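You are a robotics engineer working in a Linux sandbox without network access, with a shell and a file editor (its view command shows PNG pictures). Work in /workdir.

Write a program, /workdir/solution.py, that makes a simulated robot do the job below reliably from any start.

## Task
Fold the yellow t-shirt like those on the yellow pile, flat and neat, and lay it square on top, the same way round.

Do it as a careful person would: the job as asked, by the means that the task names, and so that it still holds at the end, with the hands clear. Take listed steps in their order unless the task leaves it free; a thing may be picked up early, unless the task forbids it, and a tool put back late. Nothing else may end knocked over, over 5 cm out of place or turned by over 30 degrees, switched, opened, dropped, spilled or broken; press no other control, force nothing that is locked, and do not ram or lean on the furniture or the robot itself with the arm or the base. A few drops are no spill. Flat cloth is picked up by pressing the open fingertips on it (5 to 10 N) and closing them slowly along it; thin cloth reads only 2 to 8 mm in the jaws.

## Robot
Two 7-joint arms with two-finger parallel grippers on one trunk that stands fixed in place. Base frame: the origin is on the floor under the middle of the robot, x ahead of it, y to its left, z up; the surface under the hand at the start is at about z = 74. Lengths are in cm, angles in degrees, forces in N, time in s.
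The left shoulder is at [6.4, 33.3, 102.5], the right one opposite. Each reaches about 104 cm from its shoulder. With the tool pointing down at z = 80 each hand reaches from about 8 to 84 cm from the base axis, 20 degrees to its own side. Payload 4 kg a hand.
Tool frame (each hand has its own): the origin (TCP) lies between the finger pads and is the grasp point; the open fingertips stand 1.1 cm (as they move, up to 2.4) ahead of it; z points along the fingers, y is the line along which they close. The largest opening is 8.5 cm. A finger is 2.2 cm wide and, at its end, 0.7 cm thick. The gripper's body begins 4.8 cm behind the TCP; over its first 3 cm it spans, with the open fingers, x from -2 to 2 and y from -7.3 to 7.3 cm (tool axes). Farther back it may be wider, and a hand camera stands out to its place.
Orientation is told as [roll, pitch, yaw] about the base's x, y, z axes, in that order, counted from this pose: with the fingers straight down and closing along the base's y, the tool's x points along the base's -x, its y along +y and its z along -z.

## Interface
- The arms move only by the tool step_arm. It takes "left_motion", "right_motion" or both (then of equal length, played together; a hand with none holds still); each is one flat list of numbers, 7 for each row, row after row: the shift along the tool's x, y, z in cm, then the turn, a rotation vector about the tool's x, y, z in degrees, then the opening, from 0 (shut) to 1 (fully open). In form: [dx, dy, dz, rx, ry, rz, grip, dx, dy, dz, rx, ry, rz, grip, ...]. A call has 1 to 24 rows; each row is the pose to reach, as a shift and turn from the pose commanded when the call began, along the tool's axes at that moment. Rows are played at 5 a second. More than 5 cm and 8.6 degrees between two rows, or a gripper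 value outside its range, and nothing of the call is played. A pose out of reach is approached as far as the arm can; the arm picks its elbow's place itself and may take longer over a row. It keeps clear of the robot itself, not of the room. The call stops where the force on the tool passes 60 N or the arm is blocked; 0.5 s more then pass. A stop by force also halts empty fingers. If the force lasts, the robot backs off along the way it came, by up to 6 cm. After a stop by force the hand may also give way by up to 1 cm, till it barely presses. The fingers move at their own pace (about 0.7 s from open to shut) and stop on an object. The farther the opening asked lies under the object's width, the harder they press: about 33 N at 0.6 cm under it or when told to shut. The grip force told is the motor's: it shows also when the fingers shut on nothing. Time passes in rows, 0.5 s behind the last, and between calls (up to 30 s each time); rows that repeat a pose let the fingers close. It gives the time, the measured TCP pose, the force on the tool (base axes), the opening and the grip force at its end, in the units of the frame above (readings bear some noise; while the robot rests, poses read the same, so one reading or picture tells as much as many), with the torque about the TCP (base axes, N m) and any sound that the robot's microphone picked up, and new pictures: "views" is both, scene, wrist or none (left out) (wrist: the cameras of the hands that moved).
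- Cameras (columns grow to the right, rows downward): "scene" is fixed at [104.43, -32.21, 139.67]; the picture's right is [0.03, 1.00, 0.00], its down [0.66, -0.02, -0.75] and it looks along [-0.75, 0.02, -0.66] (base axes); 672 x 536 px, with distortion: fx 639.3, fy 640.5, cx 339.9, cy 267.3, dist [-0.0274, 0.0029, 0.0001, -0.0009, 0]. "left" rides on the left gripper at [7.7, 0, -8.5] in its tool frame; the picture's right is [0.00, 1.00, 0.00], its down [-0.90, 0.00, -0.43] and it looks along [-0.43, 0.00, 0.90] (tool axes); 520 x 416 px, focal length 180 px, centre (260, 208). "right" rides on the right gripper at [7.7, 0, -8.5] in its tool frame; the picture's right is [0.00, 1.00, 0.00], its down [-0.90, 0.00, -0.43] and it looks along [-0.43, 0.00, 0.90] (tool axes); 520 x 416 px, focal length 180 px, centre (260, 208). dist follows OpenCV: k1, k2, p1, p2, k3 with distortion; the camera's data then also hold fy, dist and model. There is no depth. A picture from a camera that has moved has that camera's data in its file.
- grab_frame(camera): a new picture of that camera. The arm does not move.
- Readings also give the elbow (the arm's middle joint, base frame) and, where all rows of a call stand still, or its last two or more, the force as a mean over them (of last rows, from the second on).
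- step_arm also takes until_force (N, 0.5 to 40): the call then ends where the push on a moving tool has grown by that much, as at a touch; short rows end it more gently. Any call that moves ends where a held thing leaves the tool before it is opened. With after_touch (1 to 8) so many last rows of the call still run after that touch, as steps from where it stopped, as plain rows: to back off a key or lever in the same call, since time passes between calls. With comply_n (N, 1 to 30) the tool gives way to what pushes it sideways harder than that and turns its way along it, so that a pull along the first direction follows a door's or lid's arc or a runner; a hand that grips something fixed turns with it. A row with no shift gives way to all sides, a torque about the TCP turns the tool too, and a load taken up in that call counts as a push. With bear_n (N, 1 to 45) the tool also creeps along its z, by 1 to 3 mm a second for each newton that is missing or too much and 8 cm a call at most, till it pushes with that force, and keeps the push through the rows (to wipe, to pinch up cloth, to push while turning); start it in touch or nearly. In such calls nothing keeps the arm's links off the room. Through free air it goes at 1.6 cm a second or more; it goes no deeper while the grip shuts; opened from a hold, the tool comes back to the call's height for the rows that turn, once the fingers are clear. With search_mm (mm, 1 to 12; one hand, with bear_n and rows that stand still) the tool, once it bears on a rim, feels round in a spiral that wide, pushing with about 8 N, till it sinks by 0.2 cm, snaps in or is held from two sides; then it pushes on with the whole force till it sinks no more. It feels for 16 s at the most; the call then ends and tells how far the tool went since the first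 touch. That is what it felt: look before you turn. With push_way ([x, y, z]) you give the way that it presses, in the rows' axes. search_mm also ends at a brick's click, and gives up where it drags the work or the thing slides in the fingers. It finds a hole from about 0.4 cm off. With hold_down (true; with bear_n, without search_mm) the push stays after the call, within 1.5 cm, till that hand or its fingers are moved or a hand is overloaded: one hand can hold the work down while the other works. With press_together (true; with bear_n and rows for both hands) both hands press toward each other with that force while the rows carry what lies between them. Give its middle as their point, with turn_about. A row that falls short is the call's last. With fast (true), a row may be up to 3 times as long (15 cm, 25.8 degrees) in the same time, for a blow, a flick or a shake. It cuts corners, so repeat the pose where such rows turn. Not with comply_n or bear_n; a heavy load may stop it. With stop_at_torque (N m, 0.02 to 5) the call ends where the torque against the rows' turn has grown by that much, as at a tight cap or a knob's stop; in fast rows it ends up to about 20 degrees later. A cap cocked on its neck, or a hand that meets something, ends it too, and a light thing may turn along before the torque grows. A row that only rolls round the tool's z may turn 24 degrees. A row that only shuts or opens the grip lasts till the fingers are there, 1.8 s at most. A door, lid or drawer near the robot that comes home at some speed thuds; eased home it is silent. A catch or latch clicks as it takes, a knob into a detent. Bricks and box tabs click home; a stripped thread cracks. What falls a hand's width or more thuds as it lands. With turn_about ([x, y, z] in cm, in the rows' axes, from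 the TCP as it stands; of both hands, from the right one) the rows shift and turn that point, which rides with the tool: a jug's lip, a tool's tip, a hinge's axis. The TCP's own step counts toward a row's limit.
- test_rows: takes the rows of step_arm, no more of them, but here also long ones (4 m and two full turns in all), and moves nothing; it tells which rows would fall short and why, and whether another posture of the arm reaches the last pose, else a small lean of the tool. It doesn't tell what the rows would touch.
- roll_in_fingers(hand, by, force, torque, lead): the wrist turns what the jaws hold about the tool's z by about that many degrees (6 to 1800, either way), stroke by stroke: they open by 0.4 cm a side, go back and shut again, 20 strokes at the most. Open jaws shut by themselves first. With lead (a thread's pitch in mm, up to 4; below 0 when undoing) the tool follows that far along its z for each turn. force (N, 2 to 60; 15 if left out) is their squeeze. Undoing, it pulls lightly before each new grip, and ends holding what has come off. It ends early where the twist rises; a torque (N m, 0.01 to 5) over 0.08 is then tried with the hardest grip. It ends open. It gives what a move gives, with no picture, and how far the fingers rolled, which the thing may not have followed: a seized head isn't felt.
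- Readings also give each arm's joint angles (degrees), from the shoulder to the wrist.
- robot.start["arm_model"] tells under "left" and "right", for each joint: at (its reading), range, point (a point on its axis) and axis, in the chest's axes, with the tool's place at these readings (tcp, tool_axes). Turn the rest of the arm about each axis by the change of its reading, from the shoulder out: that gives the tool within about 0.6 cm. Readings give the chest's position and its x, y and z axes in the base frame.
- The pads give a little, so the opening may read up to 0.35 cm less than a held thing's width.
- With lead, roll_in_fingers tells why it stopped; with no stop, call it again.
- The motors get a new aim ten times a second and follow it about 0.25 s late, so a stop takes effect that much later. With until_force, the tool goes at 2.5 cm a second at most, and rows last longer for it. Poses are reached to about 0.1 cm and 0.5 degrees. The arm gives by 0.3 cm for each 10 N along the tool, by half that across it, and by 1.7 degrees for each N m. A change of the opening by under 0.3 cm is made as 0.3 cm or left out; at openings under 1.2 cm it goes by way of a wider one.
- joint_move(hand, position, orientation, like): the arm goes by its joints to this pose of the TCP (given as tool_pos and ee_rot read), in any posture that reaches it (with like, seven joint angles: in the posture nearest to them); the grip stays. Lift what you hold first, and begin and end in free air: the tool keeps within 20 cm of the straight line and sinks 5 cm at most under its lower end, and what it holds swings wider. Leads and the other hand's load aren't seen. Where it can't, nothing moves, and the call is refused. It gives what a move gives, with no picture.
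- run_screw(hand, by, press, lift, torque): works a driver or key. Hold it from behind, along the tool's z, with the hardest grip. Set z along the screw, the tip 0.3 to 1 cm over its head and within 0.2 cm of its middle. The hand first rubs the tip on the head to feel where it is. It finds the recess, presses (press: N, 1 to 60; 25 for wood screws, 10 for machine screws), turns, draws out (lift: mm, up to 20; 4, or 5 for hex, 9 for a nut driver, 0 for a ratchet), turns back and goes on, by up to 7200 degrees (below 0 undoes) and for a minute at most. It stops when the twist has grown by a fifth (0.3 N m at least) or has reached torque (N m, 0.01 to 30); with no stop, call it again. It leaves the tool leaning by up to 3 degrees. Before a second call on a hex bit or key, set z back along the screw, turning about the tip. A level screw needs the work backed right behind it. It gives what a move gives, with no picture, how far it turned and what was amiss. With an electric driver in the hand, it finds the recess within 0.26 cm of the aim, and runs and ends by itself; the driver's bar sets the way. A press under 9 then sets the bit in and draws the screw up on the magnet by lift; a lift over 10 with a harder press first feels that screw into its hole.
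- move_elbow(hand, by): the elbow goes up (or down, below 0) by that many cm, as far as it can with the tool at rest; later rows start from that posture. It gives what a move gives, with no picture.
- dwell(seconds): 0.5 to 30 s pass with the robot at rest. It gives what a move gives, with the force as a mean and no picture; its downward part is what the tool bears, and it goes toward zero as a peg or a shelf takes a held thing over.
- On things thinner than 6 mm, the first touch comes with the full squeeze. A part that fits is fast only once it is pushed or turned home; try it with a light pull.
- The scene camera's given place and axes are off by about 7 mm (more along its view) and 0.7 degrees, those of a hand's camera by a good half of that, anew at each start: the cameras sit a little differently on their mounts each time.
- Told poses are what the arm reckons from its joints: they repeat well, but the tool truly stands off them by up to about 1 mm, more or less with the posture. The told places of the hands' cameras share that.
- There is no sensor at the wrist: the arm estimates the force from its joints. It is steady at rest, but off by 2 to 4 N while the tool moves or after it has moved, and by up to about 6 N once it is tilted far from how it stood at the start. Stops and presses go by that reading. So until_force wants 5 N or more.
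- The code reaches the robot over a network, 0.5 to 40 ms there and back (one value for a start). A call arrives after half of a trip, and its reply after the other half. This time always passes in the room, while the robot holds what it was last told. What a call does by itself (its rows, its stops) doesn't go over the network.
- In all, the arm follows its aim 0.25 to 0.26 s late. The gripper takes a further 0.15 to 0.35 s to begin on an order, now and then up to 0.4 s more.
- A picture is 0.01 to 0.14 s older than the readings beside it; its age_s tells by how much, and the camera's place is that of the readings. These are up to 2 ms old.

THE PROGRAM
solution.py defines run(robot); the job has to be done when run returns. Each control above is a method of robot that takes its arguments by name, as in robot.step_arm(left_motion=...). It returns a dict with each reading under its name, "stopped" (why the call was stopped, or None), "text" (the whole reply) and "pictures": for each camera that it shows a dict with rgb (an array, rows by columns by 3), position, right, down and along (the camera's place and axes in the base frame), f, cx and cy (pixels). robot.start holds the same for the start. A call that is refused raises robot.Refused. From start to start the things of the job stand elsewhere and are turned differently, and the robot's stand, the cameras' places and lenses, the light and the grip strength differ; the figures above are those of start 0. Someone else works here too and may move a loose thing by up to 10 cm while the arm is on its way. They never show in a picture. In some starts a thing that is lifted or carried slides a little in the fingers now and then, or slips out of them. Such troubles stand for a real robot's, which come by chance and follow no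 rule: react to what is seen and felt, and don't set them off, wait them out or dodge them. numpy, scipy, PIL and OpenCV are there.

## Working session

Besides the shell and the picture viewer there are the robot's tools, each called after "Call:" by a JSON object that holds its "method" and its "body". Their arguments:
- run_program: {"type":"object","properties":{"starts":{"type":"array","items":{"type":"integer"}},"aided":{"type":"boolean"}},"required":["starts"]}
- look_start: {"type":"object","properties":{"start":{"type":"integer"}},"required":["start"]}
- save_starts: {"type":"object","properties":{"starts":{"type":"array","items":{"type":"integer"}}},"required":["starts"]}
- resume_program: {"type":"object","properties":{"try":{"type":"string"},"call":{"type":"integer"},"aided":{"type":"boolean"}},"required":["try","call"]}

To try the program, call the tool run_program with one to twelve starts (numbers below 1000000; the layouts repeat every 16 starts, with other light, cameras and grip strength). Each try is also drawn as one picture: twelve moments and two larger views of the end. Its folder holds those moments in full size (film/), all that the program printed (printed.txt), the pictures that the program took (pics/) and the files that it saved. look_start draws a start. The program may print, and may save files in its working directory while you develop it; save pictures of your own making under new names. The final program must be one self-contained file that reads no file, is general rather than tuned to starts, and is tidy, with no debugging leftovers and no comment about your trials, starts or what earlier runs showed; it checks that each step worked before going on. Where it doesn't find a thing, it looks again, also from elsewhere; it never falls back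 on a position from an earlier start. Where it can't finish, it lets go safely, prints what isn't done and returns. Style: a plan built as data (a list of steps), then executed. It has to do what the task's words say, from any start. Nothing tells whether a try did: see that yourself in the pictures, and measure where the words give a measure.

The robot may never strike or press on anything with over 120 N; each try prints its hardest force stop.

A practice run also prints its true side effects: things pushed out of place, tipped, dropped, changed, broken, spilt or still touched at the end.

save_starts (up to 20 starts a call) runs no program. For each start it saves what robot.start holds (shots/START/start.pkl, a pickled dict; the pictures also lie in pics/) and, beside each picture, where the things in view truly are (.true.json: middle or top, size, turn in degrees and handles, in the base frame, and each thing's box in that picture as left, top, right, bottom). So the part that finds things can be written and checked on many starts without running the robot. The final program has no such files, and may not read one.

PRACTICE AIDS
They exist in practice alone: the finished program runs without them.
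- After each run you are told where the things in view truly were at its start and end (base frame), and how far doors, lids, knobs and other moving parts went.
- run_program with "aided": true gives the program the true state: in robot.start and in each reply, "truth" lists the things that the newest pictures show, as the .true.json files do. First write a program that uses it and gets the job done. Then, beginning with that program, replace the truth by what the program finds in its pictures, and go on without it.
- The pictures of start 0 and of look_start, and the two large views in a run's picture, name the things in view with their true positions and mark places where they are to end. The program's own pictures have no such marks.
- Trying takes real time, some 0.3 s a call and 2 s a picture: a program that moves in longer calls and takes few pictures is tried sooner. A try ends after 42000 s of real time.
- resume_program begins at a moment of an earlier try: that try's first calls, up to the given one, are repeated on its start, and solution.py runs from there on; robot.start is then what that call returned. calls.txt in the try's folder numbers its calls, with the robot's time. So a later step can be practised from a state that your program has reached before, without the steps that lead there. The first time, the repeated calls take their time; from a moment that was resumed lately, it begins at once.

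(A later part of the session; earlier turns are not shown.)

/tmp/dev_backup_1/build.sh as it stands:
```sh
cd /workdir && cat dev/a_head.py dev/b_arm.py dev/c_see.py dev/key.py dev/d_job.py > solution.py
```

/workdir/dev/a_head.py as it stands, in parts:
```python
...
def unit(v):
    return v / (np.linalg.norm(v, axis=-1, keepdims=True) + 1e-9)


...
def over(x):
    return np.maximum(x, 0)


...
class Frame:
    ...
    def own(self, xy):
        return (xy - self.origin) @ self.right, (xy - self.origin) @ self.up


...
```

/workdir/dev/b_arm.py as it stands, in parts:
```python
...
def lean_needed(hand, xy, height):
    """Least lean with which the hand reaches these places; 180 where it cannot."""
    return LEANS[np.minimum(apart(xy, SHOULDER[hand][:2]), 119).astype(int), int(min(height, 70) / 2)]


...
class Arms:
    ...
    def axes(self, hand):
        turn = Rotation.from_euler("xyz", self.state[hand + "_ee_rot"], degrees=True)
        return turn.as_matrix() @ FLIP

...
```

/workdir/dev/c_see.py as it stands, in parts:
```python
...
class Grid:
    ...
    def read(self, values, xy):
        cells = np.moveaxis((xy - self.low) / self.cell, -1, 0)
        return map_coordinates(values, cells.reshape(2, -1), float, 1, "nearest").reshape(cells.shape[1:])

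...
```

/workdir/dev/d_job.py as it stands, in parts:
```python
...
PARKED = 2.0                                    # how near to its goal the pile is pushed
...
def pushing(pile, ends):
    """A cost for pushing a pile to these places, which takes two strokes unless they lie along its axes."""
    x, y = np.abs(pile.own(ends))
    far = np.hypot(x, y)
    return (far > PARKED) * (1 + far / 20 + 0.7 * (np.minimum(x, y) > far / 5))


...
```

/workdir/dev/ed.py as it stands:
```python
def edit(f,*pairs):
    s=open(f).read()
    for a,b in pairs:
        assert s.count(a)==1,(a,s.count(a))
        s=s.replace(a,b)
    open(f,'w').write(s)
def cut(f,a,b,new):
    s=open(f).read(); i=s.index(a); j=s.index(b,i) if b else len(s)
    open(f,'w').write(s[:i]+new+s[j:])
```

```bash
cd /workdir; cat dev/a_head.py dev/b_arm.py
```

```text
from collections.abc import Callable
from contextlib import suppress
from dataclasses import dataclass

import cv2
import numpy as np
from scipy.ndimage import map_coordinates
from scipy.optimize import least_squares
from scipy.spatial.transform import Rotation, Slerp
LOG = open('log.txt', 'w')  #dev
def log(*a): print(*a, file=LOG, flush=True)  #dev
def r1(x): return np.round(np.asarray(x, float), 1).tolist()  #dev

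HANDS = ("left", "right")
TABLE_Z = 74.0
UP = np.array([0.0, 0.0, 1.0])


# ---------------------------------------------------------------- plane geometry

def unit(v):
    return v / (np.linalg.norm(v, axis=-1, keepdims=True) + 1e-9)


def way(degrees):
    """Unit vector(s) in the table's plane."""
    return np.stack([np.cos(np.radians(degrees)), np.sin(np.radians(degrees))], -1)


def angle(v):
    return np.degrees(np.arctan2(v[..., 1], v[..., 0]))


def wrap(degrees):
    return (degrees + 180) % 360 - 180


def left_of(v):
    return np.stack([-v[..., 1], v[..., 0]], -1)


def above(xy, height):
    """Point(s) at a height over the table."""
    xy = np.asarray(xy, float)
    return np.concatenate([xy, np.broadcast_to(TABLE_Z + height, xy.shape[:-1])[..., None]], -1)


def over(x):
    return np.maximum(x, 0)


def apart(a, b):
    return np.linalg.norm(a - b, axis=-1)


class Frame:
    """A garment's own axes on the table: y runs toward the collar, x to the right of that."""

    def __init__(self, origin, up):
        self.origin, self.up, self.right = origin, up, -left_of(up)

    def at(self, x, y):
        return self.origin + np.multiply.outer(x, self.right) + np.multiply.outer(y, self.up)

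    def own(self, xy):
        return (xy - self.origin) @ self.right, (xy - self.origin) @ self.up


class Setback(Exception):
    """A step did not work out; the text says how."""



# ---------------------------------------------------------------- the arms

SHOULDER = {"left": np.array([6.2, 33.1, 102.5]), "right": np.array([6.2, -33.1, 102.5])}
UPPER_ARM, FOREARM, HAND = 42.1, 31.4, 33.3     # the hand: from the wrist to the fingertips
TIP = 2.3                                       # nearly shut fingertips stand this far ahead of the TCP
FULL_OPEN = 8.5
FLIP = np.diag([-1.0, 1, -1])                   # the tool's axes where its orientation reads zero
FREE_AIR = TABLE_Z + 17                         # above all that stands on the table
CAMERA = np.array([7.7, 0.0, -8.5 - TIP])       # from the fingertips, in the tool's axes
BULK = np.array([[0, 0, -2, 1.8], [0, 3.5, -7, 2.5], [0, -3.5, -7, 2.5], [0, 0, -13, 5], [0, 0, -22, 5],
                 [0, 0, -33, 6], [7.5, 2, -12, 2.5], [7.5, -2, -12, 2.5], [-3.5, 0, -12, 3]])  # balls
RADII = np.r_[BULK[:, 3], [5.5] * 7]


def tool(heading, lean=0.0, roll=0.0):
    """Tool axes: the camera faces along the heading, the fingers lean that way and roll to the left."""
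    heading, lean, roll = (a[..., None] for a in np.broadcast_arrays(*map(np.radians, (heading, lean, roll))))
    ahead = np.concatenate([np.cos(heading), np.sin(heading), 0 * heading], -1)
    up = np.cos(roll) * UP + np.sin(roll) * np.cross(ahead, UP)
    sine, cosine = np.sin(lean), np.cos(lean)
    return np.stack([cosine * ahead + sine * up, np.cross(ahead, up), sine * ahead - cosine * up], -1)


def heading_of(axes):
    return angle(axes[:2, 1]) + 90


def between(first, second, share):
    return Slerp([0, 1], Rotation.from_matrix([first, second]))(share).as_matrix()


def sag(axes):
    """How far the lowest corner of nearly shut fingers lies under the middle of their tips."""
    return 1.1 * abs(axes[2, 0]) + 2.0 * abs(axes[2, 1])


def heel(axes):
    """From where a leaning finger meets the cloth to the middle of its tip."""
    return axes[:, 0] * (0.8, 0.8, 1.1) * np.clip(axes[2, 0] / 0.3, -1, 1)


def other(hand):
    return HANDS[hand == "left"]


def bearing(hand, point):
    return angle(np.asarray(point)[..., :2] - SHOULDER[hand][:2])


def arm_joints(hand, tip, fingers):
    """Wrist and (raised) elbow for fingertips at `tip` that point along `fingers`."""
    wrist = tip - HAND * fingers
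    line = wrist - SHOULDER[hand]
    far = np.linalg.norm(line, axis=-1, keepdims=True)
    out = line / far
    run = np.clip((far ** 2 + UPPER_ARM ** 2 - FOREARM ** 2) / (2 * far), -UPPER_ARM, UPPER_ARM)
    rise = np.sqrt(UPPER_ARM ** 2 - run ** 2)
    return wrist, SHOULDER[hand] + run * out + rise * unit(UP - out * out[..., 2:])


def upright_joints(hand, tip, axes):
    """About the joint angles with which the arm takes this pose, its elbow raised."""
    wrist, elbow = arm_joints(hand, tip, axes[:, 2])
    sense, own = -1 if hand == "left" else 1, bearing(hand, wrist)
    upper, fore, fingers = (np.degrees(np.arctan2(link[:2] @ way(own), link[2]))
                            for link in (elbow - SHOULDER[hand], wrist - elbow, axes[:, 2]))
    return wrap(np.array([sense * own, upper, 0, fore - upper, 0, fingers - fore, sense * (heading_of(axes) - own)]))


def elbow_out(hand, tip, fingers):
    """How far the elbow stands out from over the shoulder; near zero the arm is apt to turn over."""
    wrist, elbow = arm_joints(hand, tip, fingers)
    return ((elbow - SHOULDER[hand])[..., :2] * way(bearing(hand, wrist))).sum(-1)


def wrist_bend(hand, tip, fingers):
    wrist, elbow = arm_joints(hand, tip, fingers)
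    return np.degrees(np.arccos(np.clip((unit(wrist - elbow) * fingers).sum(-1), -1, 1)))


def strain(hand, tip, fingers):
    """Above zero where the arm cannot take this pose."""
    far = apart(tip - HAND * fingers, SHOULDER[hand])
    return np.max([far - 71.8, 26.5 - far, (wrist_bend(hand, tip, fingers) - 111) / 3], 0)


def within_reach(hand, tip):
    """The point, drawn in level toward the shoulder if the stretched arm does not come so far."""
    out = tip - SHOULDER[hand]
    share = min(1, np.sqrt(over(104 ** 2 - out[2] ** 2)) / np.linalg.norm(out[:2]))
    return SHOULDER[hand] + out * (share, share, 1)


def eased(hand, tip, axes):
    """The axes, tilted no more than the arm needs to hold the fingertips there."""
    if strain(hand, tip, axes[:, 2]) <= 0:
        return axes
    tilts = np.arange(-90, 100, 0.5)
    turns = Rotation.from_rotvec(np.outer(tilts, np.r_[way(bearing(hand, tip) - 90), 0]), degrees=True)
    best = np.argmin(1000 * over(strain(hand, tip, turns.apply(axes[:, 2]))) + np.abs(tilts))
    return turns[best].as_matrix() @ axes


def lean_table():
    leans = np.array(sorted(range(-20, 92, 2), key=abs))
    out, height = np.meshgrid(np.arange(0.5, 120), np.arange(0, 72, 2), indexing="ij")
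    tip = above(np.stack([out, 0 * out], -1) + SHOULDER["left"][:2], height)[:, :, None]
    fine = strain("left", tip, tool(0, leans)[..., 2]) <= -0.5
    return np.where(fine.any(-1), leans[fine.argmax(-1)], 180)


LEANS = lean_table()


def lean_needed(hand, xy, height):
    """Least lean with which the hand reaches these places; 180 where it cannot."""
    return LEANS[np.minimum(apart(xy, SHOULDER[hand][:2]), 119).astype(int), int(min(height, 70) / 2)]


def effort(hand, xy, height=0):
    """A cost for working at these places, which rises steeply toward the end of the reach."""
    lean = np.abs(lean_needed(hand, xy, height))
    if height > 8:
        return over(lean - 60) / 10 + 100 * (lean > 84)
    return (lean / 40) ** 2 + over(lean - 42 - height) / 2 + 100 * (lean > 54 + height)


def body(hand, tip, axes):
    """The centres of the balls (see RADII) that fill gripper and arm."""
    wrist, elbow = arm_joints(hand, tip, axes[..., 2])
    links = [wrist + share * (elbow - wrist) for share in (1 / 3, 2 / 3, 1)]
    links += [elbow + share * (SHOULDER[hand] - elbow) for share in (0.25, 0.5, 0.75, 1)]
    gripper = tip[..., None, :] + np.einsum("...ij,bj->...bi", axes, BULK[:, :3])
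    return np.concatenate([gripper, np.stack(links, -2)], -2)


def room_between(left, right):
    """The gap between two bodies."""
    square = (left ** 2).sum(-1)[..., None] + (right ** 2).sum(-1)[..., None, :] - 2 * left @ np.swapaxes(right, -1, -2)
    return (np.sqrt(over(square)) - RADII - RADII[:, None]).min((-1, -2))


def crowding(left_xy, right_xy, height=0):
    """A cost for the arms being in each other's way with their fingertips at these places."""
    bodies = [body(hand, above(xy, height), tool(bearing(hand, xy), np.minimum(lean_needed(hand, xy, height), 90)))
              for hand, xy in zip(HANDS, (left_xy, right_xy))]
    gap = room_between(*bodies)
    return (over(10 - gap) / 5) ** 2 + over(4 - gap)


# How a hand may stand on a point: the cost of a degree off the heading, the most lean, the most roll.
PINCHING, LOOSE, ALOFT = (1 / 25, 55, 0), (1 / 90, 55, 0), (1 / 60, 86, 75)
LAYING, STACKING = (1 / 20, 55, 30), (1 / 25, 65, 15)


def postures(hand, tip, headings, manner):
    """The best few ways (costs, axes) to stand on a point, near one of these headings."""
    twisting, most_lean, most_roll = manner
    own = bearing(hand, tip)
    heads = wrap(np.r_[np.arange(-120, 121, 10), np.array(headings) - own])
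    head, lean, roll = (a.ravel() for a in np.meshgrid(
        own + heads[np.abs(heads) < 130], np.arange(-24, most_lean, 2), np.arange(-most_roll, most_roll + 1, 15)))
    axes = tool(head, lean, roll)
    fingers = axes[..., 2]
    tilt = np.degrees(np.arccos(-fingers[:, 2]))
    stretch = np.maximum(strain(hand, tip, fingers), strain(hand, tip + 3 * UP, fingers))
    cost = (twisting * np.min([np.abs(wrap(head - h)) for h in headings], 0) + np.abs(head - own) / 300
            + over(np.abs(head - own) - 90) / 10 + tilt / 40 + over(tilt - most_lean + 15) / 6 + np.abs(roll) / (most_roll + 10)
            + 20 * over(stretch + 0.4) + over(28 - wrist_bend(hand, tip, fingers)) / 8 + over(8 - elbow_out(hand, tip, fingers)) / 4)
    order = np.argsort(cost)
    kinds = np.unique((head // 20 * 10000 + lean // 10 * 100 + roll // 15)[order], return_index=True)[1]
    best = order[np.sort(kinds)[:80 if most_roll else 30]]
    return cost[best], axes[best]


def view_pose(hand, xy, height):
    """A pose whose camera, at this height, has the place in the middle of what the fingers leave free."""
    head, leans = bearing(hand, xy), np.arange(-2, 70, 2)
    axes = tool(head, leans)
    tips = above(xy - np.outer(height * np.tan(np.radians(leans - 6)), way(head)), height) - axes @ CAMERA
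    best = np.argmin(100 * over(strain(hand, tips, axes[..., 2]) + 2) + 3 * over(7 - elbow_out(hand, tips, axes[..., 2])) + np.abs(leans - 10))
    return tips[best], axes[best], FULL_OPEN


class Arms:
    """Moves the fingertips of one or both hands along straight legs."""

    def __init__(self, robot):
        self.robot = robot
        self.state = dict(robot.start)
        self.opening = {hand: min(self.width(hand), FULL_OPEN) for hand in HANDS}
        self.opening = {hand: w if w > 2 else 0.0 for hand, w in self.opening.items()}  #dev
        self.calls, self.truths = 0, {}  #dev
        self.note(robot.start)  #dev

    def note(self, reply):  #dev
        for t in reply.get('truth', []):  #dev
            if t['name'] == 'yellow t-shirt': self.truths['shirt'] = t  #dev
            if t['name'].startswith('folded'): self.truths[round((t['centre'][2] - 75) / 2.1)] = t  #dev
  #dev
    def call(self, control, **arguments):
        try:
            reply = getattr(self.robot, control)(**arguments)
        except self.robot.Refused as refusal:
            raise Setback(f"the robot refused a move ({refusal})") from None
        self.state.update(reply)
        self.calls += 1; self.note(reply)  #dev
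        return reply

    def axes(self, hand):
        turn = Rotation.from_euler("xyz", self.state[hand + "_ee_rot"], degrees=True)
        return turn.as_matrix() @ FLIP

    def tip(self, hand):
        return np.array(self.state[hand + "_tool_pos"], float) + TIP * self.axes(hand)[:, 2]

    def span(self):
        return apart(self.tip("left")[:2], self.tip("right")[:2])

    def body(self, hand):
        return body(hand, self.tip(hand), self.axes(hand))

    def width(self, hand):
        return self.state[hand + "_width"]

    def push(self, hand):
        return self.state[hand + "_force"][2]

    def picture(self, camera):
        return self.call("grab_frame", camera=camera)["pictures"][camera]

    def stances(self, tips, headings, manner, near=None):
        """Tool axes for each of these hands on its point, with room between the arms, and like those in `near`."""
        options = {hand: postures(hand, tip, headings[hand], manner) for hand, tip in tips.items()}
        bodies = [body(hand, tips[hand], options[hand][1]) if hand in tips else self.body(hand)[None] for hand in HANDS]
        costs = [options[hand][0] if hand in tips else np.zeros(1) for hand in HANDS]
        if near:
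            costs = [cost + Rotation.from_matrix(near[hand].T @ options[hand][1]).magnitude() ** 2 for hand, cost in zip(HANDS, costs)]
        gap = room_between(bodies[0][:, None], bodies[1][None])
        cost = costs[0][:, None] + costs[1] + over(9 - gap) / 2 + 2 * over(4 - gap)
        best = dict(zip(HANDS, np.unravel_index(np.argmin(cost), cost.shape)))
        return {hand: options[hand][1][best[hand]] for hand in tips}

    def rows(self, legs, fast=False):
        """Cuts legs into rows. A leg maps a hand to (fingertips, axes, opening), None keeping a part;
        it may also name its least number of "rows" and its longest "step"."""
        hands = [hand for hand in HANDS if any(hand in leg for leg in legs)]
        now = {hand: (self.tip(hand), self.axes(hand), self.opening[hand]) for hand in hands}
        rows = {hand: [] for hand in hands}
        shares = np.linspace(0, 1, 21)
        for leg in legs:
            need, moves = np.full(20, leg.get("rows", 1) / 20.01), {}
            for hand in hands:
                start = now[hand]
                goal = [old if new is None else new for new, old in zip((*leg.get(hand, ()), None, None, None), start)]
                goal[0] = within_reach(hand, goal[0])
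                turns = Rotation.from_matrix([start[1]] + [
                    eased(hand, start[0] + s * (goal[0] - start[0]), axes)
                    for s, axes in zip(shares[1:], between(start[1], goal[1], shares[1:]))])
                step = apart(goal[0], start[0]) / 20 / leg.get("step", 13.5 if fast else 4.5)
                swing = np.degrees((turns[1:] * turns[:-1].inv()).magnitude()) / (24 if fast else 8)
                need = np.maximum(need, np.maximum(step, swing))
                moves[hand] = start, goal, Slerp(shares, turns)
                now[hand] = goal[0], turns[-1].as_matrix(), goal[2]
            total = np.r_[0, np.cumsum(need)]
            for s in np.interp(np.linspace(0, total[-1], int(np.ceil(total[-1])) + 1)[1:], total, shares):
                for hand, (start, goal, turns) in moves.items():
                    rows[hand].append((start[0] + s * (goal[0] - start[0]), turns(s).as_matrix(),
                                       start[2] + s * (goal[2] - start[2])))
        return rows

    def clearance(self, rows):
        """The least gap between the arms along these rows."""
        return room_between(*(body(hand, *(np.array([row[i] for row in rows[hand]]) for i in (0, 1)))
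                              if hand in rows else self.body(hand) for hand in HANDS)).min()

    def play(self, rows, **options):
        """Plays rows; tells whether a touch that was asked for ended them."""
        if self.clearance(rows) < 3.5: log('   TIGHT', self.calls + 1, round(self.clearance(rows), 1))  #dev
        for first in range(0, len(next(iter(rows.values()))), 24):
            goals = {}
            for hand, path in rows.items():
                here, axes, flat = np.array(self.state[hand + "_tool_pos"]), self.axes(hand), []
                for goals[hand], turned, self.opening[hand] in path[first:first + 24]:
                    flat += [*(axes.T @ (goals[hand] - TIP * turned[:, 2] - here)),
                             *Rotation.from_matrix(axes.T @ turned).as_rotvec(degrees=True),
                             np.clip(self.opening[hand] / FULL_OPEN, 0, 1)]
                options[hand + "_motion"] = [float(x) for x in flat]
            stopped = self.call("step_arm", **options)["stopped"]
            if stopped and "until_force" in options:
                return True
            if stopped:
                raise Setback(stopped)
            if any(apart(goal, self.tip(hand)) > 2.5 for hand, goal in goals.items()):
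                log('   SHORT', ' '.join(l for l in self.state['text'].split(chr(10)) if not l.startswith(('left_', 'right_', 'chest')))[:400])  #dev
                raise Setback("an arm fell short")
        return False

    def go(self, *legs, **options):
        return self.play(self.rows(legs, options.get("fast")), **options)

    def swing(self, hand, tip, axes):
        """Goes to a pose in free air by the joints, into the posture with the elbow raised, if the robot can."""
        turn = Rotation.from_matrix(axes @ FLIP).as_euler("xyz", degrees=True)
        log('   swing', hand, [round(q) for q in self.state[hand + "_joint angles"]], '->', r1(upright_joints(hand, tip, axes)))  #dev
        with suppress(self.robot.Refused):
            self.state.update(self.robot.joint_move(hand=hand, position=(tip - TIP * axes[:, 2]).tolist(), orientation=turn.tolist(),
                                                    like=upright_joints(hand, tip, axes).tolist()))
            self.calls += 1; log('     done', [round(q) for q in self.state[hand + "_joint angles"]], self.state['clock'], self.state.get('stopped'))  #dev

    def straighten(self, hands, most=30):
        """Raises again an elbow that has drifted aside, and turns back a wrist that has turned over."""
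        for hand in hands:
            joints = self.state[hand + "_joint angles"]
            if self.tip(hand)[2] > FREE_AIR - 1 and (abs(joints[2]) > most or abs(joints[4]) > most + 45 or joints[5] < 0):
                self.swing(hand, self.tip(hand), self.axes(hand))

    def travel(self, goals):
        """Takes empty hands up and quickly through free air, one after the other or by a detour where they would meet."""
        first = {hand: (self.tip(hand) + UP * min(FREE_AIR - self.tip(hand)[2], 12), None, goal[2])
                 for hand, goal in goals.items() if self.tip(hand)[2] < FREE_AIR - 3}
        awkward = [hand for hand, (tip, axes, _) in goals.items()
                   if self.state[hand + "_joint angles"][1] < 7 or elbow_out(hand, tip, axes[:, 2]) < 5]
        if awkward:
            leaving = {hand: goal for hand, goal in goals.items() if hand not in awkward and goal[0][2] > FREE_AIR}
            if first or leaving:
                self.go(first, leaving, fast=True)
            for hand in awkward:
                tip, axes, _ = goals[hand]
                self.swing(hand, tip + over(FREE_AIR - tip[2]) * UP, axes)
            first = {}
        goals = {hand: goal for hand, goal in goals.items()
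                 if apart(goal[0], self.tip(hand)) + abs(goal[2] - self.opening[hand]) > 0.6 or hand not in awkward}
        if len(goals) > 1:
            orders = [[goals]] + [[{hand: goals[hand]} for hand in hands] for hands in (HANDS, HANDS[::-1])]
        else:
            orders = [legs for hand, (tip, *rest) in goals.items() for legs in (
                [goals], [{hand: (above(tip[:2] - 20 * way(bearing(hand, tip)), max(tip[2], FREE_AIR) - TABLE_Z), *rest)}, goals])]
        options = []
        for order in orders:
            options.append(self.rows([first] * bool(first) + order, True))
            if self.clearance(options[-1]) > 5:
                break
        if options:
            self.play(max(options, key=lambda rows: min(self.clearance(rows), 5)), fast=True)
        self.straighten(goals)

    def unwinding(self, hand, goal):
        """A pose on the way to the goal that unwinds the wrist's last joint."""
        model = self.robot.start["arm_model"][hand]
        sense = np.sign(np.dot(model["axis"][6], model["tool_axes"][2]))
        roll = -0.6 * sense * self.state[hand + "_joint angles"][6]
        return (self.tip(hand) + goal[0]) / 2, self.axes(hand) @ Rotation.from_euler("z", roll, degrees=True).as_matrix()

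    def show(self, tag):  #dev
        st = self.state  #dev
        log(f"[{self.calls}] {tag} t={st['clock']}", *[f"\n    {h[0]}: {r1(self.tip(h))} head {wrap(heading_of(self.axes(h))):.0f} lean {np.degrees(np.arcsin(self.axes(h)[2,0])):.0f} roll {np.degrees(np.arcsin(self.axes(h)[2,1])):.0f} F{st[h+'_force']} w{st[h+'_width']} q{[round(q) for q in st[h+'_joint angles']]}" for h in HANDS])  #dev
  #dev
    def tell(self, frame=None):  #dev
        t = self.truths.get('shirt')  #dev
        if not t: return  #dev
        own = lambda P: [r1([*frame.own(np.array(p[:2])), p[2] - 74]) for p in P] if frame else P  #dev
        log('   truth', 'own', own(t['own_corners']), 'neck', own([t['neck']]), 'corners', own(t['corners']), {k: t[k] for k in t if k not in ('own_corners', 'neck', 'corners', 'name', 'box')})  #dev
```

```bash
cd /workdir; cat dev/c_see.py; cat dev/mall.sh dev/brief.sh dev/mockrun.py
```

```text
# ---------------------------------------------------------------- pictures

def project(shot, points):
    """Pixels of points in a picture; far outside it for those that cannot be in it."""
    d = np.asarray(points, float) - np.array(shot["position"])
    depth = d @ shot["along"]
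    depth = np.where(depth > 1, depth, np.nan)
    x, y = d @ shot["right"] / depth, d @ shot["down"] / depth
    if "dist" in shot:
        k1, k2, p1, p2, k3 = shot["dist"]
        r = x * x + y * y
        k = np.where(r < 1, 1 + k1 * r + k2 * r ** 2 + k3 * r ** 3, np.nan)
        x, y = x * k + 2 * p1 * x * y + p2 * (r + 2 * x * x), y * k + p1 * (r + 2 * y * y) + 2 * p2 * x * y
    pixels = np.stack([shot["f"] * x + shot["cx"], shot.get("fy", shot["f"]) * y + shot["cy"]], -1)
    return np.nan_to_num(pixels, nan=-99.0).clip(-9999, 9999).astype(np.float32)


def sample(shot, points, image):
    pixels = project(shot, points)
    return cv2.remap(image, pixels[..., 0], pixels[..., 1], cv2.INTER_LINEAR)


def sample_mask(shot, points, mask):
    return sample(shot, points, mask.astype(np.uint8) * 255) > 127


def channels(shot):
    return cv2.GaussianBlur(shot["rgb"].astype(np.float32), (0, 0), 0.7).transpose(2, 0, 1)


def is_table(shot):
    r, g, b = channels(shot)
    tint = (g - r) / (g + 1)
    green = (g > 1.01 * b) & (b > 0.88 * r)
    sure = green & (tint > 0.08) & (g > 60)
    if not sure.any():
        return sure
    return green & (tint > 0.45 * np.median(tint[sure])) & (g > 0.55 * np.median(g[sure]))


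def is_dyed(shot):
    """Pixels of the shirts' strong yellow; in dim light the print's brown passes too."""
    r, g, b = channels(shot)
    return opened((r > 0.97 * g) & (r - b > 0.45 * r) & (r > 30), 1)


def is_print(shot):
    r, g, b = channels(shot)
    dyed, redness, depth = is_dyed(shot), (r - g) / (np.abs(r - b) + 1), (r - b) / (r + 1)
    if not dyed.any():
        return dyed
    return opened(grown(dyed, 20) & (depth > 0.64 * np.median(depth[dyed])) & (redness > np.percentile(redness[dyed], 30) + 0.13), 1)


def is_cloth(shot):
    """Dyed pixels with their blurred rim and the pale spot inside the print."""
    r, g, b = channels(shot)
    brown = is_print(shot)
    dyed = is_dyed(shot) | brown
    return dyed | grown(dyed, 1) & (r - b > 0.3 * r) | grown(brown, 12) & (r > g) & (r - b > 0.1 * r) & (r > 110)


def disc(radius):
    return cv2.getStructuringElement(cv2.MORPH_ELLIPSE, (2 * radius + 1, 2 * radius + 1))


def opened(mask, radius):
    return cv2.morphologyEx(mask.astype(np.uint8), cv2.MORPH_OPEN, disc(radius)) > 0


def grown(mask, radius):
    return cv2.dilate(mask.astype(np.uint8), disc(radius)) > 0


def outline(mask):
    """Cells (row, column) round the largest patch of a mask."""
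    return max(cv2.findContours(mask.astype(np.uint8), cv2.RETR_EXTERNAL, cv2.CHAIN_APPROX_NONE)[0],
               key=cv2.contourArea)[:, 0, ::-1]


def filled(cells, shape):
    return cv2.fillPoly(np.zeros(shape, np.uint8), [np.ascontiguousarray(cells[:, ::-1], np.int32)], 1) > 0


def largest(mask):
    """The largest patch, with its holes filled."""
    return filled(outline(mask), mask.shape) if mask.any() else mask


def hull(mask):
    return filled(cv2.convexHull(np.argwhere(mask).astype(np.int32))[:, 0], mask.shape)


class Grid:
    """Square cells on the table's plane, from the corner `low` to the corner `high`."""

    def __init__(self, low, high, cell):
        self.low, self.cell = np.array(low, float), cell
        self.xy = np.stack(np.meshgrid(*(np.arange(a, b, cell) for a, b in zip(low, high)), indexing="ij"), -1)

    def read(self, values, xy):
        cells = np.moveaxis((xy - self.low) / self.cell, -1, 0)
        return map_coordinates(values, cells.reshape(2, -1), float, 1, "nearest").reshape(cells.shape[1:])

    def depth(self, mask):
        """Distance to the mask's edge: positive inside it, negative outside."""
        inside, outside = (cv2.distanceTransform(m.astype(np.uint8), cv2.DIST_L2, 5) for m in (mask, ~mask))
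        return (inside - outside + 0.5 - mask) * self.cell


ROOM = Grid((0, -150), (160, 110), 0.5)


def table_seen(shots):
    return opened(np.any([sample_mask(s, above(ROOM.xy, 0), is_table(s)) for s in shots], 0), 2)


def front_edge(top):
    """The table's near edge: the direction into the table, and its distance from the base."""
    rim = ROOM.xy[tuple(outline(top).T)]
    best = (0,)
    for into in way(np.arange(-80, 80, 0.5)):
        far = rim @ into
        near = np.percentile(far, 3) + 0.5
        best = max(best, ((np.abs(far - near) < 0.8).sum(), into, near), key=lambda b: b[0])
    return best[1:]


# ---------------------------------------------------------------- garments seen from above

BODY, LENGTH, NECK = 16.0, 44.2, 5.3            # the shirt: half its width, its length, half its collar
PRINT, EARS = 26.3, 31.1                        # from the hem to the print's middle and to its top
SEAM = way(np.arange(-170, -9, 4)) * (5.9, 6.6) + (0, 43)   # round the collar's front
CREASE = 0.045                                  # shading that marks a wrinkle
PATTERN = Grid((-40, -18), (40, 62), 0.5)
HALF_SHIRT = np.array([(BODY, 0), (BODY, 27), (20.5, 26), (24.5, 33.5), (13, 40), (NECK, LENGTH), (2.5, LENGTH - 1.2)])
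SILHOUETTE = PATTERN.depth(filled((np.r_[HALF_SHIRT, HALF_SHIRT[::-1] * (-1, 1)] - PATTERN.low) / PATTERN.cell, PATTERN.xy.shape[:2]))


def both_sides(*strokes):
    """Points along strokes (start, end, count) and along their mirror images, as x and y."""
    half = np.concatenate([np.linspace(*stroke) for stroke in strokes])
    return np.concatenate([half, half * (-1, 1)]).T


def flat_shape():
    """The outline of the spread shirt, without its sleeves."""
    return both_sides(((1, 0), (13, 0), 3), ((BODY, 3), (BODY, 13), 3), ((BODY, 17), (BODY, 23), 4),
                      ((13, 40), (NECK, LENGTH - 0.4), 4), ((3, LENGTH - 1.2), (1, LENGTH - 1.4), 2))


def folded_shape(width, length):
    """The outline of the shirt with its sides folded in, from the collar down to this length."""
    return both_sides(((1, 0), (width / 2 - 2, 0), 4), ((width / 2, 2), (width / 2, length - 4), 8),
                      ((7.5, length - 1.7), (NECK - 0.5, length - 0.2), 3), ((3, length - 0.9), (1, length - 1.1), 2))


class View:
    """The cloth round a place as a picture shows it, mapped onto the level at which it lies."""

    def __init__(self, shot, centre, height, radius, allowed):
        self.grid = Grid(centre - radius, centre + radius, 0.25)
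        level = above(self.grid.xy, height)
        allowed, self.brown = allowed(level), sample_mask(shot, level, is_print(shot))
        yellow = largest(opened(sample_mask(shot, level, is_dyed(shot)) & ~self.brown & allowed, 1))
        if self.area(yellow) < 15:
            raise Setback("no cloth is in view")
        self.mask = largest(opened(sample_mask(shot, level, is_cloth(shot)) & allowed & grown(hull(yellow), 3), 1))
        self.print = largest(opened(self.brown & self.mask, 2))
        self.print = hull(self.print) if self.print.any() else self.print
        self.light = np.log(sample(shot, level, channels(shot)[1]) + 5)
        self.depth = cv2.GaussianBlur(self.grid.depth(self.mask), (0, 0), 1.2)
        self.points, self.rim = self.grid.xy[self.mask], self.grid.xy[tuple(outline(self.mask).T)]
        self.centre = self.points.mean(0)
        self.face_up = self.area(self.print) > 15
        self.emblem = self.grid.xy[self.print].mean(0) if self.face_up else self.centre
        self.image = sample(shot, level, shot['rgb'])  #dev

    def area(self, mask):
        return mask.sum() * self.grid.cell ** 2

    def fit(self, shape, frame, size=(), most=np.inf):
        """The frame and size with which a shape lies on the cloth's edge, and how far the cloth passes its points."""
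        def misfit(values):
            return np.minimum(self.grid.read(self.depth, Frame(values[:2], way(values[2])).at(*shape(*values[3:]))), most)

        found = least_squares(misfit, [*frame.origin, angle(frame.up), *size], loss="soft_l1", f_scale=0.5, max_nfev=40)
        return Frame(found.x[:2], way(found.x[2])), found.x[3:], found.fun

    def fit_spread(self, expected):
        """Frame and misfits of a shirt that lies more or less open, turned any way; its collar is expected that way."""
        window, best = Grid((-34, -34), (35, 35), 1).xy, (-np.inf,)
        for up in way(np.arange(0, 360, 7.5)):
            x, y = Frame(-up * LENGTH / 2, up).own(window)
            weights = (np.clip(PATTERN.read(SILHOUETTE, np.stack([x, y], -1)), -4, 2) / 2,
                       3 * np.clip(7 - np.hypot(x, y - PRINT), 0, 4) / 4, 12 * np.clip(4 - np.hypot(x, y - PRINT + 3), 0, 3) / 3)
            score = sum(cv2.filter2D(mask[::4, ::4].astype(np.float32), -1, weight, borderType=cv2.BORDER_CONSTANT)
                        for mask, weight in zip((self.mask, self.print, self.print & ~self.brown), weights)) + 15 * up @ expected
            middle = self.grid.xy[::4, ::4].reshape(-1, 2)[score.argmax()]
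            best = max(best, (score.max(), Frame(middle - up * LENGTH / 2, up)), key=lambda b: b[0])
        frame, _, misfit = self.fit(flat_shape, best[1], most=3)
        return frame, misfit

    def fit_folded(self):
        """Frame, size and a measure of misfit of a folded shirt that shows its print."""
        if not self.face_up:
            raise Setback("no folded shirt shows its print")
        fits = []
        for up in way(np.arange(0, 360, 45)):
            frame, size, misfit = self.fit(folded_shape, Frame(self.emblem - 5 * up, up), (0.6 * 2 * BODY, LENGTH / 2))
            fits.append((frame, size, np.abs(misfit).mean() + apart(frame.at(0, 5), self.emblem) / 5))
        return min(fits, key=lambda fit: fit[2])

    def wrinkles(self, frame, width, low, high):
        """The share of a patch of plain cloth that is shaded by wrinkles."""
        x, y = frame.own(self.grid.xy)
        plain = ((self.depth > 1.2) & ~grown(self.print, 5)).astype(np.float32)
        fine, broad = (cv2.GaussianBlur(self.light * plain, (0, 0), s) / (cv2.GaussianBlur(plain, (0, 0), s) + 1e-6)
                       for s in (2, 8))
        patch = (plain > 0) & (np.abs(x) < width / 2) & (y > low) & (y < high)
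        return (np.abs(fine - broad) > CREASE)[patch].mean() if patch.any() else 1.0

    def collar(self, frame):
        """How far to the right of the frame's axis the collar's dark seam has its middle."""
        dark = cv2.GaussianBlur(self.light, (0, 0), 2.4) - self.light
        shifts = Grid((-4, -2.5), (4.1, 2.1), 0.25).xy.reshape(-1, 2)
        seams = frame.at(*np.moveaxis(shifts[:, None] + SEAM, -1, 0))
        return shifts[np.argmax(self.grid.read(dark, seams).clip(-0.05, 0.08).mean(1) - np.abs(shifts[:, 0]) / 1000), 0]

    def grip(self, scores):
        """The point of the rim that scores best, and the direction from there into the cloth."""
        point = self.rim[np.argmax(scores)]
        return point, unit(self.points[apart(self.points, point) < 4].mean(0) - point)

    def sharpness(self):
        """For each point of the rim, how little cloth lies round it."""
        share = cv2.filter2D(self.mask.astype(np.float32), -1, disc(12) / disc(12).sum())
        return 1 - self.grid.read(share, self.rim)

    def extent(self, xy, direction):
        """How far the cloth reaches from a point along a direction."""
        across, along = Frame(xy, direction).own(self.rim)
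        near = np.abs(across) < max(0.5, np.abs(across).min() + 0.2)
        return along[near].max()

    def draw(self, name, frame, shape=None, marks=()):  #dev
        im = self.image[..., ::-1].copy(); px = lambda p: tuple(int(v) for v in ((p - self.grid.low) * 4)[::-1])  #dev
        for p in self.rim[::3]: im[px(p)[::-1]] = (255, 0, 0)  #dev
        if shape is not None:  #dev
            for p in frame.at(*shape): cv2.circle(im, px(p), 1, (0, 0, 255), -1)  #dev
        for p in marks: cv2.circle(im, px(p), 3, (255, 0, 255), 1)  #dev
        X, Y = np.meshgrid(np.arange(-32, 32, 0.2), np.arange(54, -10, -0.2))  #dev
        c = ((frame.at(X, Y) - self.grid.low) * 4).astype(np.float32)  #dev
        cv2.imwrite(name + '.png', cv2.remap(im, c[..., 1], c[..., 0], cv2.INTER_LINEAR))  #dev
cd /workdir
(OMP_NUM_THREADS=1 python3 dev/mockrun.py 0 1 2 3 4 5 6 7 > /tmp/o1 2>&1 & OMP_NUM_THREADS=1 python3 dev/mockrun.py 8 9 10 11 12 13 14 15 > /tmp/o2 2>&1; wait); cat /tmp/o1 /tmp/o2 | grep -v "joint_move" | uniq -w 22 | cut -c1-150
for k in $(seq 0 15); do echo $k $(grep -ho "waits.*" /tmp/mr/$k/log.txt) pushes $(grep -c "   push " /tmp/mr/$k/log.txt) swings $(grep -c "   swing " /tmp/mr/$k/log.txt) $(grep "TIGHT\|FLIP" /tmp/mr/$k/log.txt | sed 's/TIGHT /T/'); done
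b=$1; shift
for s in "$@"; do echo "--- $s"; grep "^start\|SETBACK\|FLAT\|HALVED n\|holds\|tauten\|corner [lr]\|   tail\|lead\|felt\|ON PILE\|SHORT\|Trace" runs/${b}_start$s/log.txt | sed 's/np.float64//g; s/ F \[.*\] w/ w/; s/ middle \[[^]]*\]//; s/; the commanded.*//' | cut -c1-175; done
import sys,runpy,os,numpy as np,cv2
sys.path.insert(0,'/workdir/dev'); from mock import Mock; from world import World
exec(open('/workdir/dev/ortho.py').read())
for k in map(int,sys.argv[1:]):
    os.makedirs(f'/tmp/mr/{k}',exist_ok=True); os.chdir(f'/tmp/mr/{k}')
    m=Mock(k%16); m.world=World(m,Table(*front_edge(list(m.start['pictures'].values()))),k); m.start['truth']=m.world.truth()
    try: runpy.run_path('/workdir/solution.py')['run'](m)
    finally:
        print(k,'time',round(m.t),'calls',m.calls,'short',m.short,'gap',round(m.mingap),m.near)
        F=[f for i,f in enumerate(m.film) if i==0 or np.abs(f.astype(int)-m.film[i-1]).mean()>.25]
        while len(F)%5: F.append(F[0]*0)
        cv2.imwrite(f'/tmp/mr/{k}/film.png',np.vstack([np.hstack(F[i:i+5]) for i in range(0,len(F),5)])[...,::-1])
```

```bash
cd /workdir; python3 - <<'E'
exec(open('dev/ed.py').read())
edit('dev/d_job.py',
('''    """A cost for pushing a pile to these places, which takes two strokes unless they lie along its axes."""
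    x, y = np.abs(pile.own(ends))
    far = np.hypot(x, y)
    return (far > PARKED) * (1 + far / 20 + 0.7 * (np.minimum(x, y) > far / 5))
''','''    """A cost for pushing a pile to these places and back, which takes two strokes unless they lie along its axes."""
    x, y = np.abs(pile.own(ends))
    far, behind = np.hypot(x, y), ends + 16 * unit(ends - pile.origin)
    return (far > PARKED) * (1 + far / 20 + 0.7 * (np.minimum(x, y) > far / 5) + over(lean_needed("right", behind, 0) - 6) / 4)
'''))
E
bash dev/build.sh; time bash dev/mall.sh; for k in 8 10 15; do grep -h "PLACES\|holds" /tmp/mr/$k/log.txt; done
```

```text
The shirt lies folded on the pile.
0 time 186 calls 150 short 0 gap 16 {}
The shirt lies folded on the pile.
1 time 259 calls 187 short 0 gap 18 {}
The shirt lies folded on the pile.
2 time 226 calls 171 short 0 gap 17 {}
The shirt lies folded on the pile.
3 time 261 calls 187 short 0 gap 17 {}
The shirt lies folded on the pile.
4 time 296 calls 203 short 0 gap 16 {}
The shirt lies folded on the pile.
5 time 248 calls 182 short 0 gap 17 {}
The shirt lies folded on the pile.
6 time 222 calls 168 short 0 gap 17 {}
The shirt lies folded on the pile.
7 time 256 calls 186 short 0 gap 18 {}
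Could not spread the shirt: the shirt does not come to lie flat.
Could not see how the shirt lies: the shirt does not come to lie flat.
Could not spread the shirt: the shirt does not come to lie flat.
Could not see how the shirt lies: the shirt does not come to lie flat.
Could not spread the shirt: the shirt does not come to lie flat.
Could not see how the shirt lies: the shirt does not come to lie flat.
8 time 300 calls 213 short 0 gap 21 {}
The shirt lies folded on the pile.
9 time 275 calls 189 short 0 gap 17 {}
Could not spread the shirt: the shirt does not come to lie flat.
Could not see how the shirt lies: the shirt does not come to lie flat.
The shirt lies folded on the pile.
10 time 327 calls 233 short 0 gap 16 {}
The shirt lies folded on the pile.
11 time 248 calls 184 short 0 gap 18 {}
The shirt lies folded on the pile.
12 time 282 calls 200 short 0 gap 17 {}
The shirt lies folded on the pile.
13 time 287 calls 200 short 0 gap 16 {}
The shirt lies folded on the pile.
14 time 236 calls 170 short 0 gap 16 {}
The shirt lies folded on the pile.
15 time 263 calls 187 short 0 gap 16 {}
0 waits [36.9, 20.1] parks [37.7, 18.8] own [1.1, -0.9] pushes 0 swings 0
1 waits [48.5, 30.9] parks [31.4, 14.1] own [-15.0, -19.7] pushes 4 swings 1
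2 waits [47.0, 25.6] parks [38.4, 14.4] own [-0.6, -15.6] pushes 2 swings 2
3 waits [42.8, 33.7] parks [31.4, 14.0] own [-9.5, -22.5] pushes 4 swings 1
4 waits [50.9, 34.5] parks [27.0, 15.9] own [-27.1, -15.5] pushes 4 swings 2
5 waits [45.3, 23.5] parks [28.5, 12.1] own [-20.9, -2.6] pushes 2 swings 0
6 waits [36.6, 29.6] parks [23.8, 25.6] own [-12.1, -1.5] pushes 2 swings 0
7 waits [48.4, 22.9] parks [34.2, 14.5] own [-11.5, -13.4] pushes 4 swings 0
8 waits [71.6, 10.5] parks [37.6, 16.8] own [-17.7, -3.5] pushes 2 swings 0
9 waits [56.5, 34.4] parks [28.4, 14.3] own [-29.4, -19.6] pushes 4 swings 1
10 waits [82.6, 17.9] parks [58.5, 19.7] own [-22.3, -4.3] pushes 2 swings 2
11 waits [46.2, 27.6] parks [34.9, 13.5] own [-2.5, -19.0] pushes 2 swings 2
12 waits [42.8, 29.5] parks [30.0, 14.1] own [-12.2, -18.0] pushes 4 swings 1
13 waits [43.3, 33.7] parks [25.0, 15.3] own [-21.1, -17.4] pushes 4 swings 1
14 waits [58.9, 23.0] parks [30.6, 11.7] own [-31.4, 4.2] pushes 2 swings 0
15 waits [34.3, 23.2] parks [13.0, 16.3] own [3.6, -19.2] pushes 4 swings 1 T128 2.9 T130 3.3
   PLACES spot [37.8, 20.8] up 80 cost 9.3 18.9; pile [55.5, 19.9] up -1 waits [71.6, 10.5] parks [37.6, 16.8] own [-17.7, -3.5]
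   holds [('shoulder', np.float64(8.2), [[-13.5, 39.1], [13.6, 39.0]]), ('hem', np.float64(27.9), [[-14.1, 1.2], [13.9, 0.9]])]
   holds [('hem', np.float64(30.3), [[-13.7, 1.2], [13.8, 1.0]]), ('shoulder', np.float64(6.5), [[-13.5, 39.0], [13.4, 39.0]])]
   holds [('hem', np.float64(31.3), [[-13.9, 1.1], [13.8, 0.9]]), ('shoulder', np.float64(6.4), [[-13.4, 39.1], [13.4, 39.0]])]
   holds [('shoulder', np.float64(7.8), [[-13.4, 39.0], [13.7, 39.0]]), ('hem', np.float64(33.5), [[-14.0, 1.0], [14.1, 0.9]])]
   holds [('hem', np.float64(31.0), [[-13.7, 1.2], [13.9, 1.2]]), ('shoulder', np.float64(5.2), [[-13.5, 38.9], [13.7, 38.8]])]
   holds [('hem', np.float64(31.0), [[-13.8, 1.2], [13.9, 1.1]]), ('shoulder', np.float64(5.8), [[-13.6, 39.1], [13.5, 39.2]])]
   holds [('shoulder', np.float64(7.8), [[-13.5, 39.0], [13.7, 39.0]]), ('hem', np.float64(32.6), [[-14.0, 1.2], [14.1, 0.9]])]
   holds [('hem', np.float64(31.0), [[-13.7, 1.2], [13.9, 1.1]]), ('shoulder', np.float64(6.4), [[-13.5, 39.0], [13.4, 39.0]])]
   holds [('hem', np.float64(30.9), [[-13.9, 1.1], [14.0, 1.0]]), ('shoulder', np.float64(5.5), [[-13.6, 39.1], [13.6, 39.1]])]
   PLACES spot [44.6, 23.6] up 75 cost 4.8 7.0; pile [81.2, 18.3] up -15 waits [82.6, 17.9] parks [58.5, 19.7] own [-22.3, -4.3]
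   holds [('shoulder', np.float64(6.3), [[-13.3, 39.3], [13.4, 39.0]]), ('hem', np.float64(13.9), [[-14.0, 0.9], [14.0, 1.0]])]
   holds [('hem', np.float64(9.0), [[-14.1, 0.9], [14.2, 1.1]]), ('shoulder', np.float64(4.5), [[-13.4, 39.3], [13.5, 39.2]])]
   holds [('hem', np.float64(9.1), [[-14.1, 1.1], [14.0, 1.2]]), ('shoulder', np.float64(4.6), [[-13.4, 39.3], [13.4, 39.2]])]
   holds [('shoulder', np.float64(6.5), [[-13.3, 39.2], [13.6, 39.0]]), ('hem', np.float64(13.0), [[-13.9, 1.2], [14.1, 1.0]])]
   holds [('hem', np.float64(8.6), [[-14.1, 1.1], [14.0, 1.0]]), ('shoulder', np.float64(4.4), [[-13.6, 39.0], [13.5, 39.0]])]
   PLACES spot [-2.4, 23.5] up 90 cost 1.6 6.4; pile [20.0, 34.6] up -32 waits [34.3, 23.2] parks [13.0, 16.3] own [3.6, -19.2]
   holds [('shoulder', np.float64(0.3), [[-13.6, 39.1], [13.5, 39.0]]), ('hem', np.float64(0.1), [[-14.1, 1.0], [13.9, 1.2]])]
   holds [('hem', np.float64(0.2), [[-14.1, 1.0], [14.1, 1.1]]), ('shoulder', np.float64(0.3), [[-13.4, 39.0], [13.5, 39.0]])]
real	5m29.832s
user	10m0.027s
sys	0m2.657s
```

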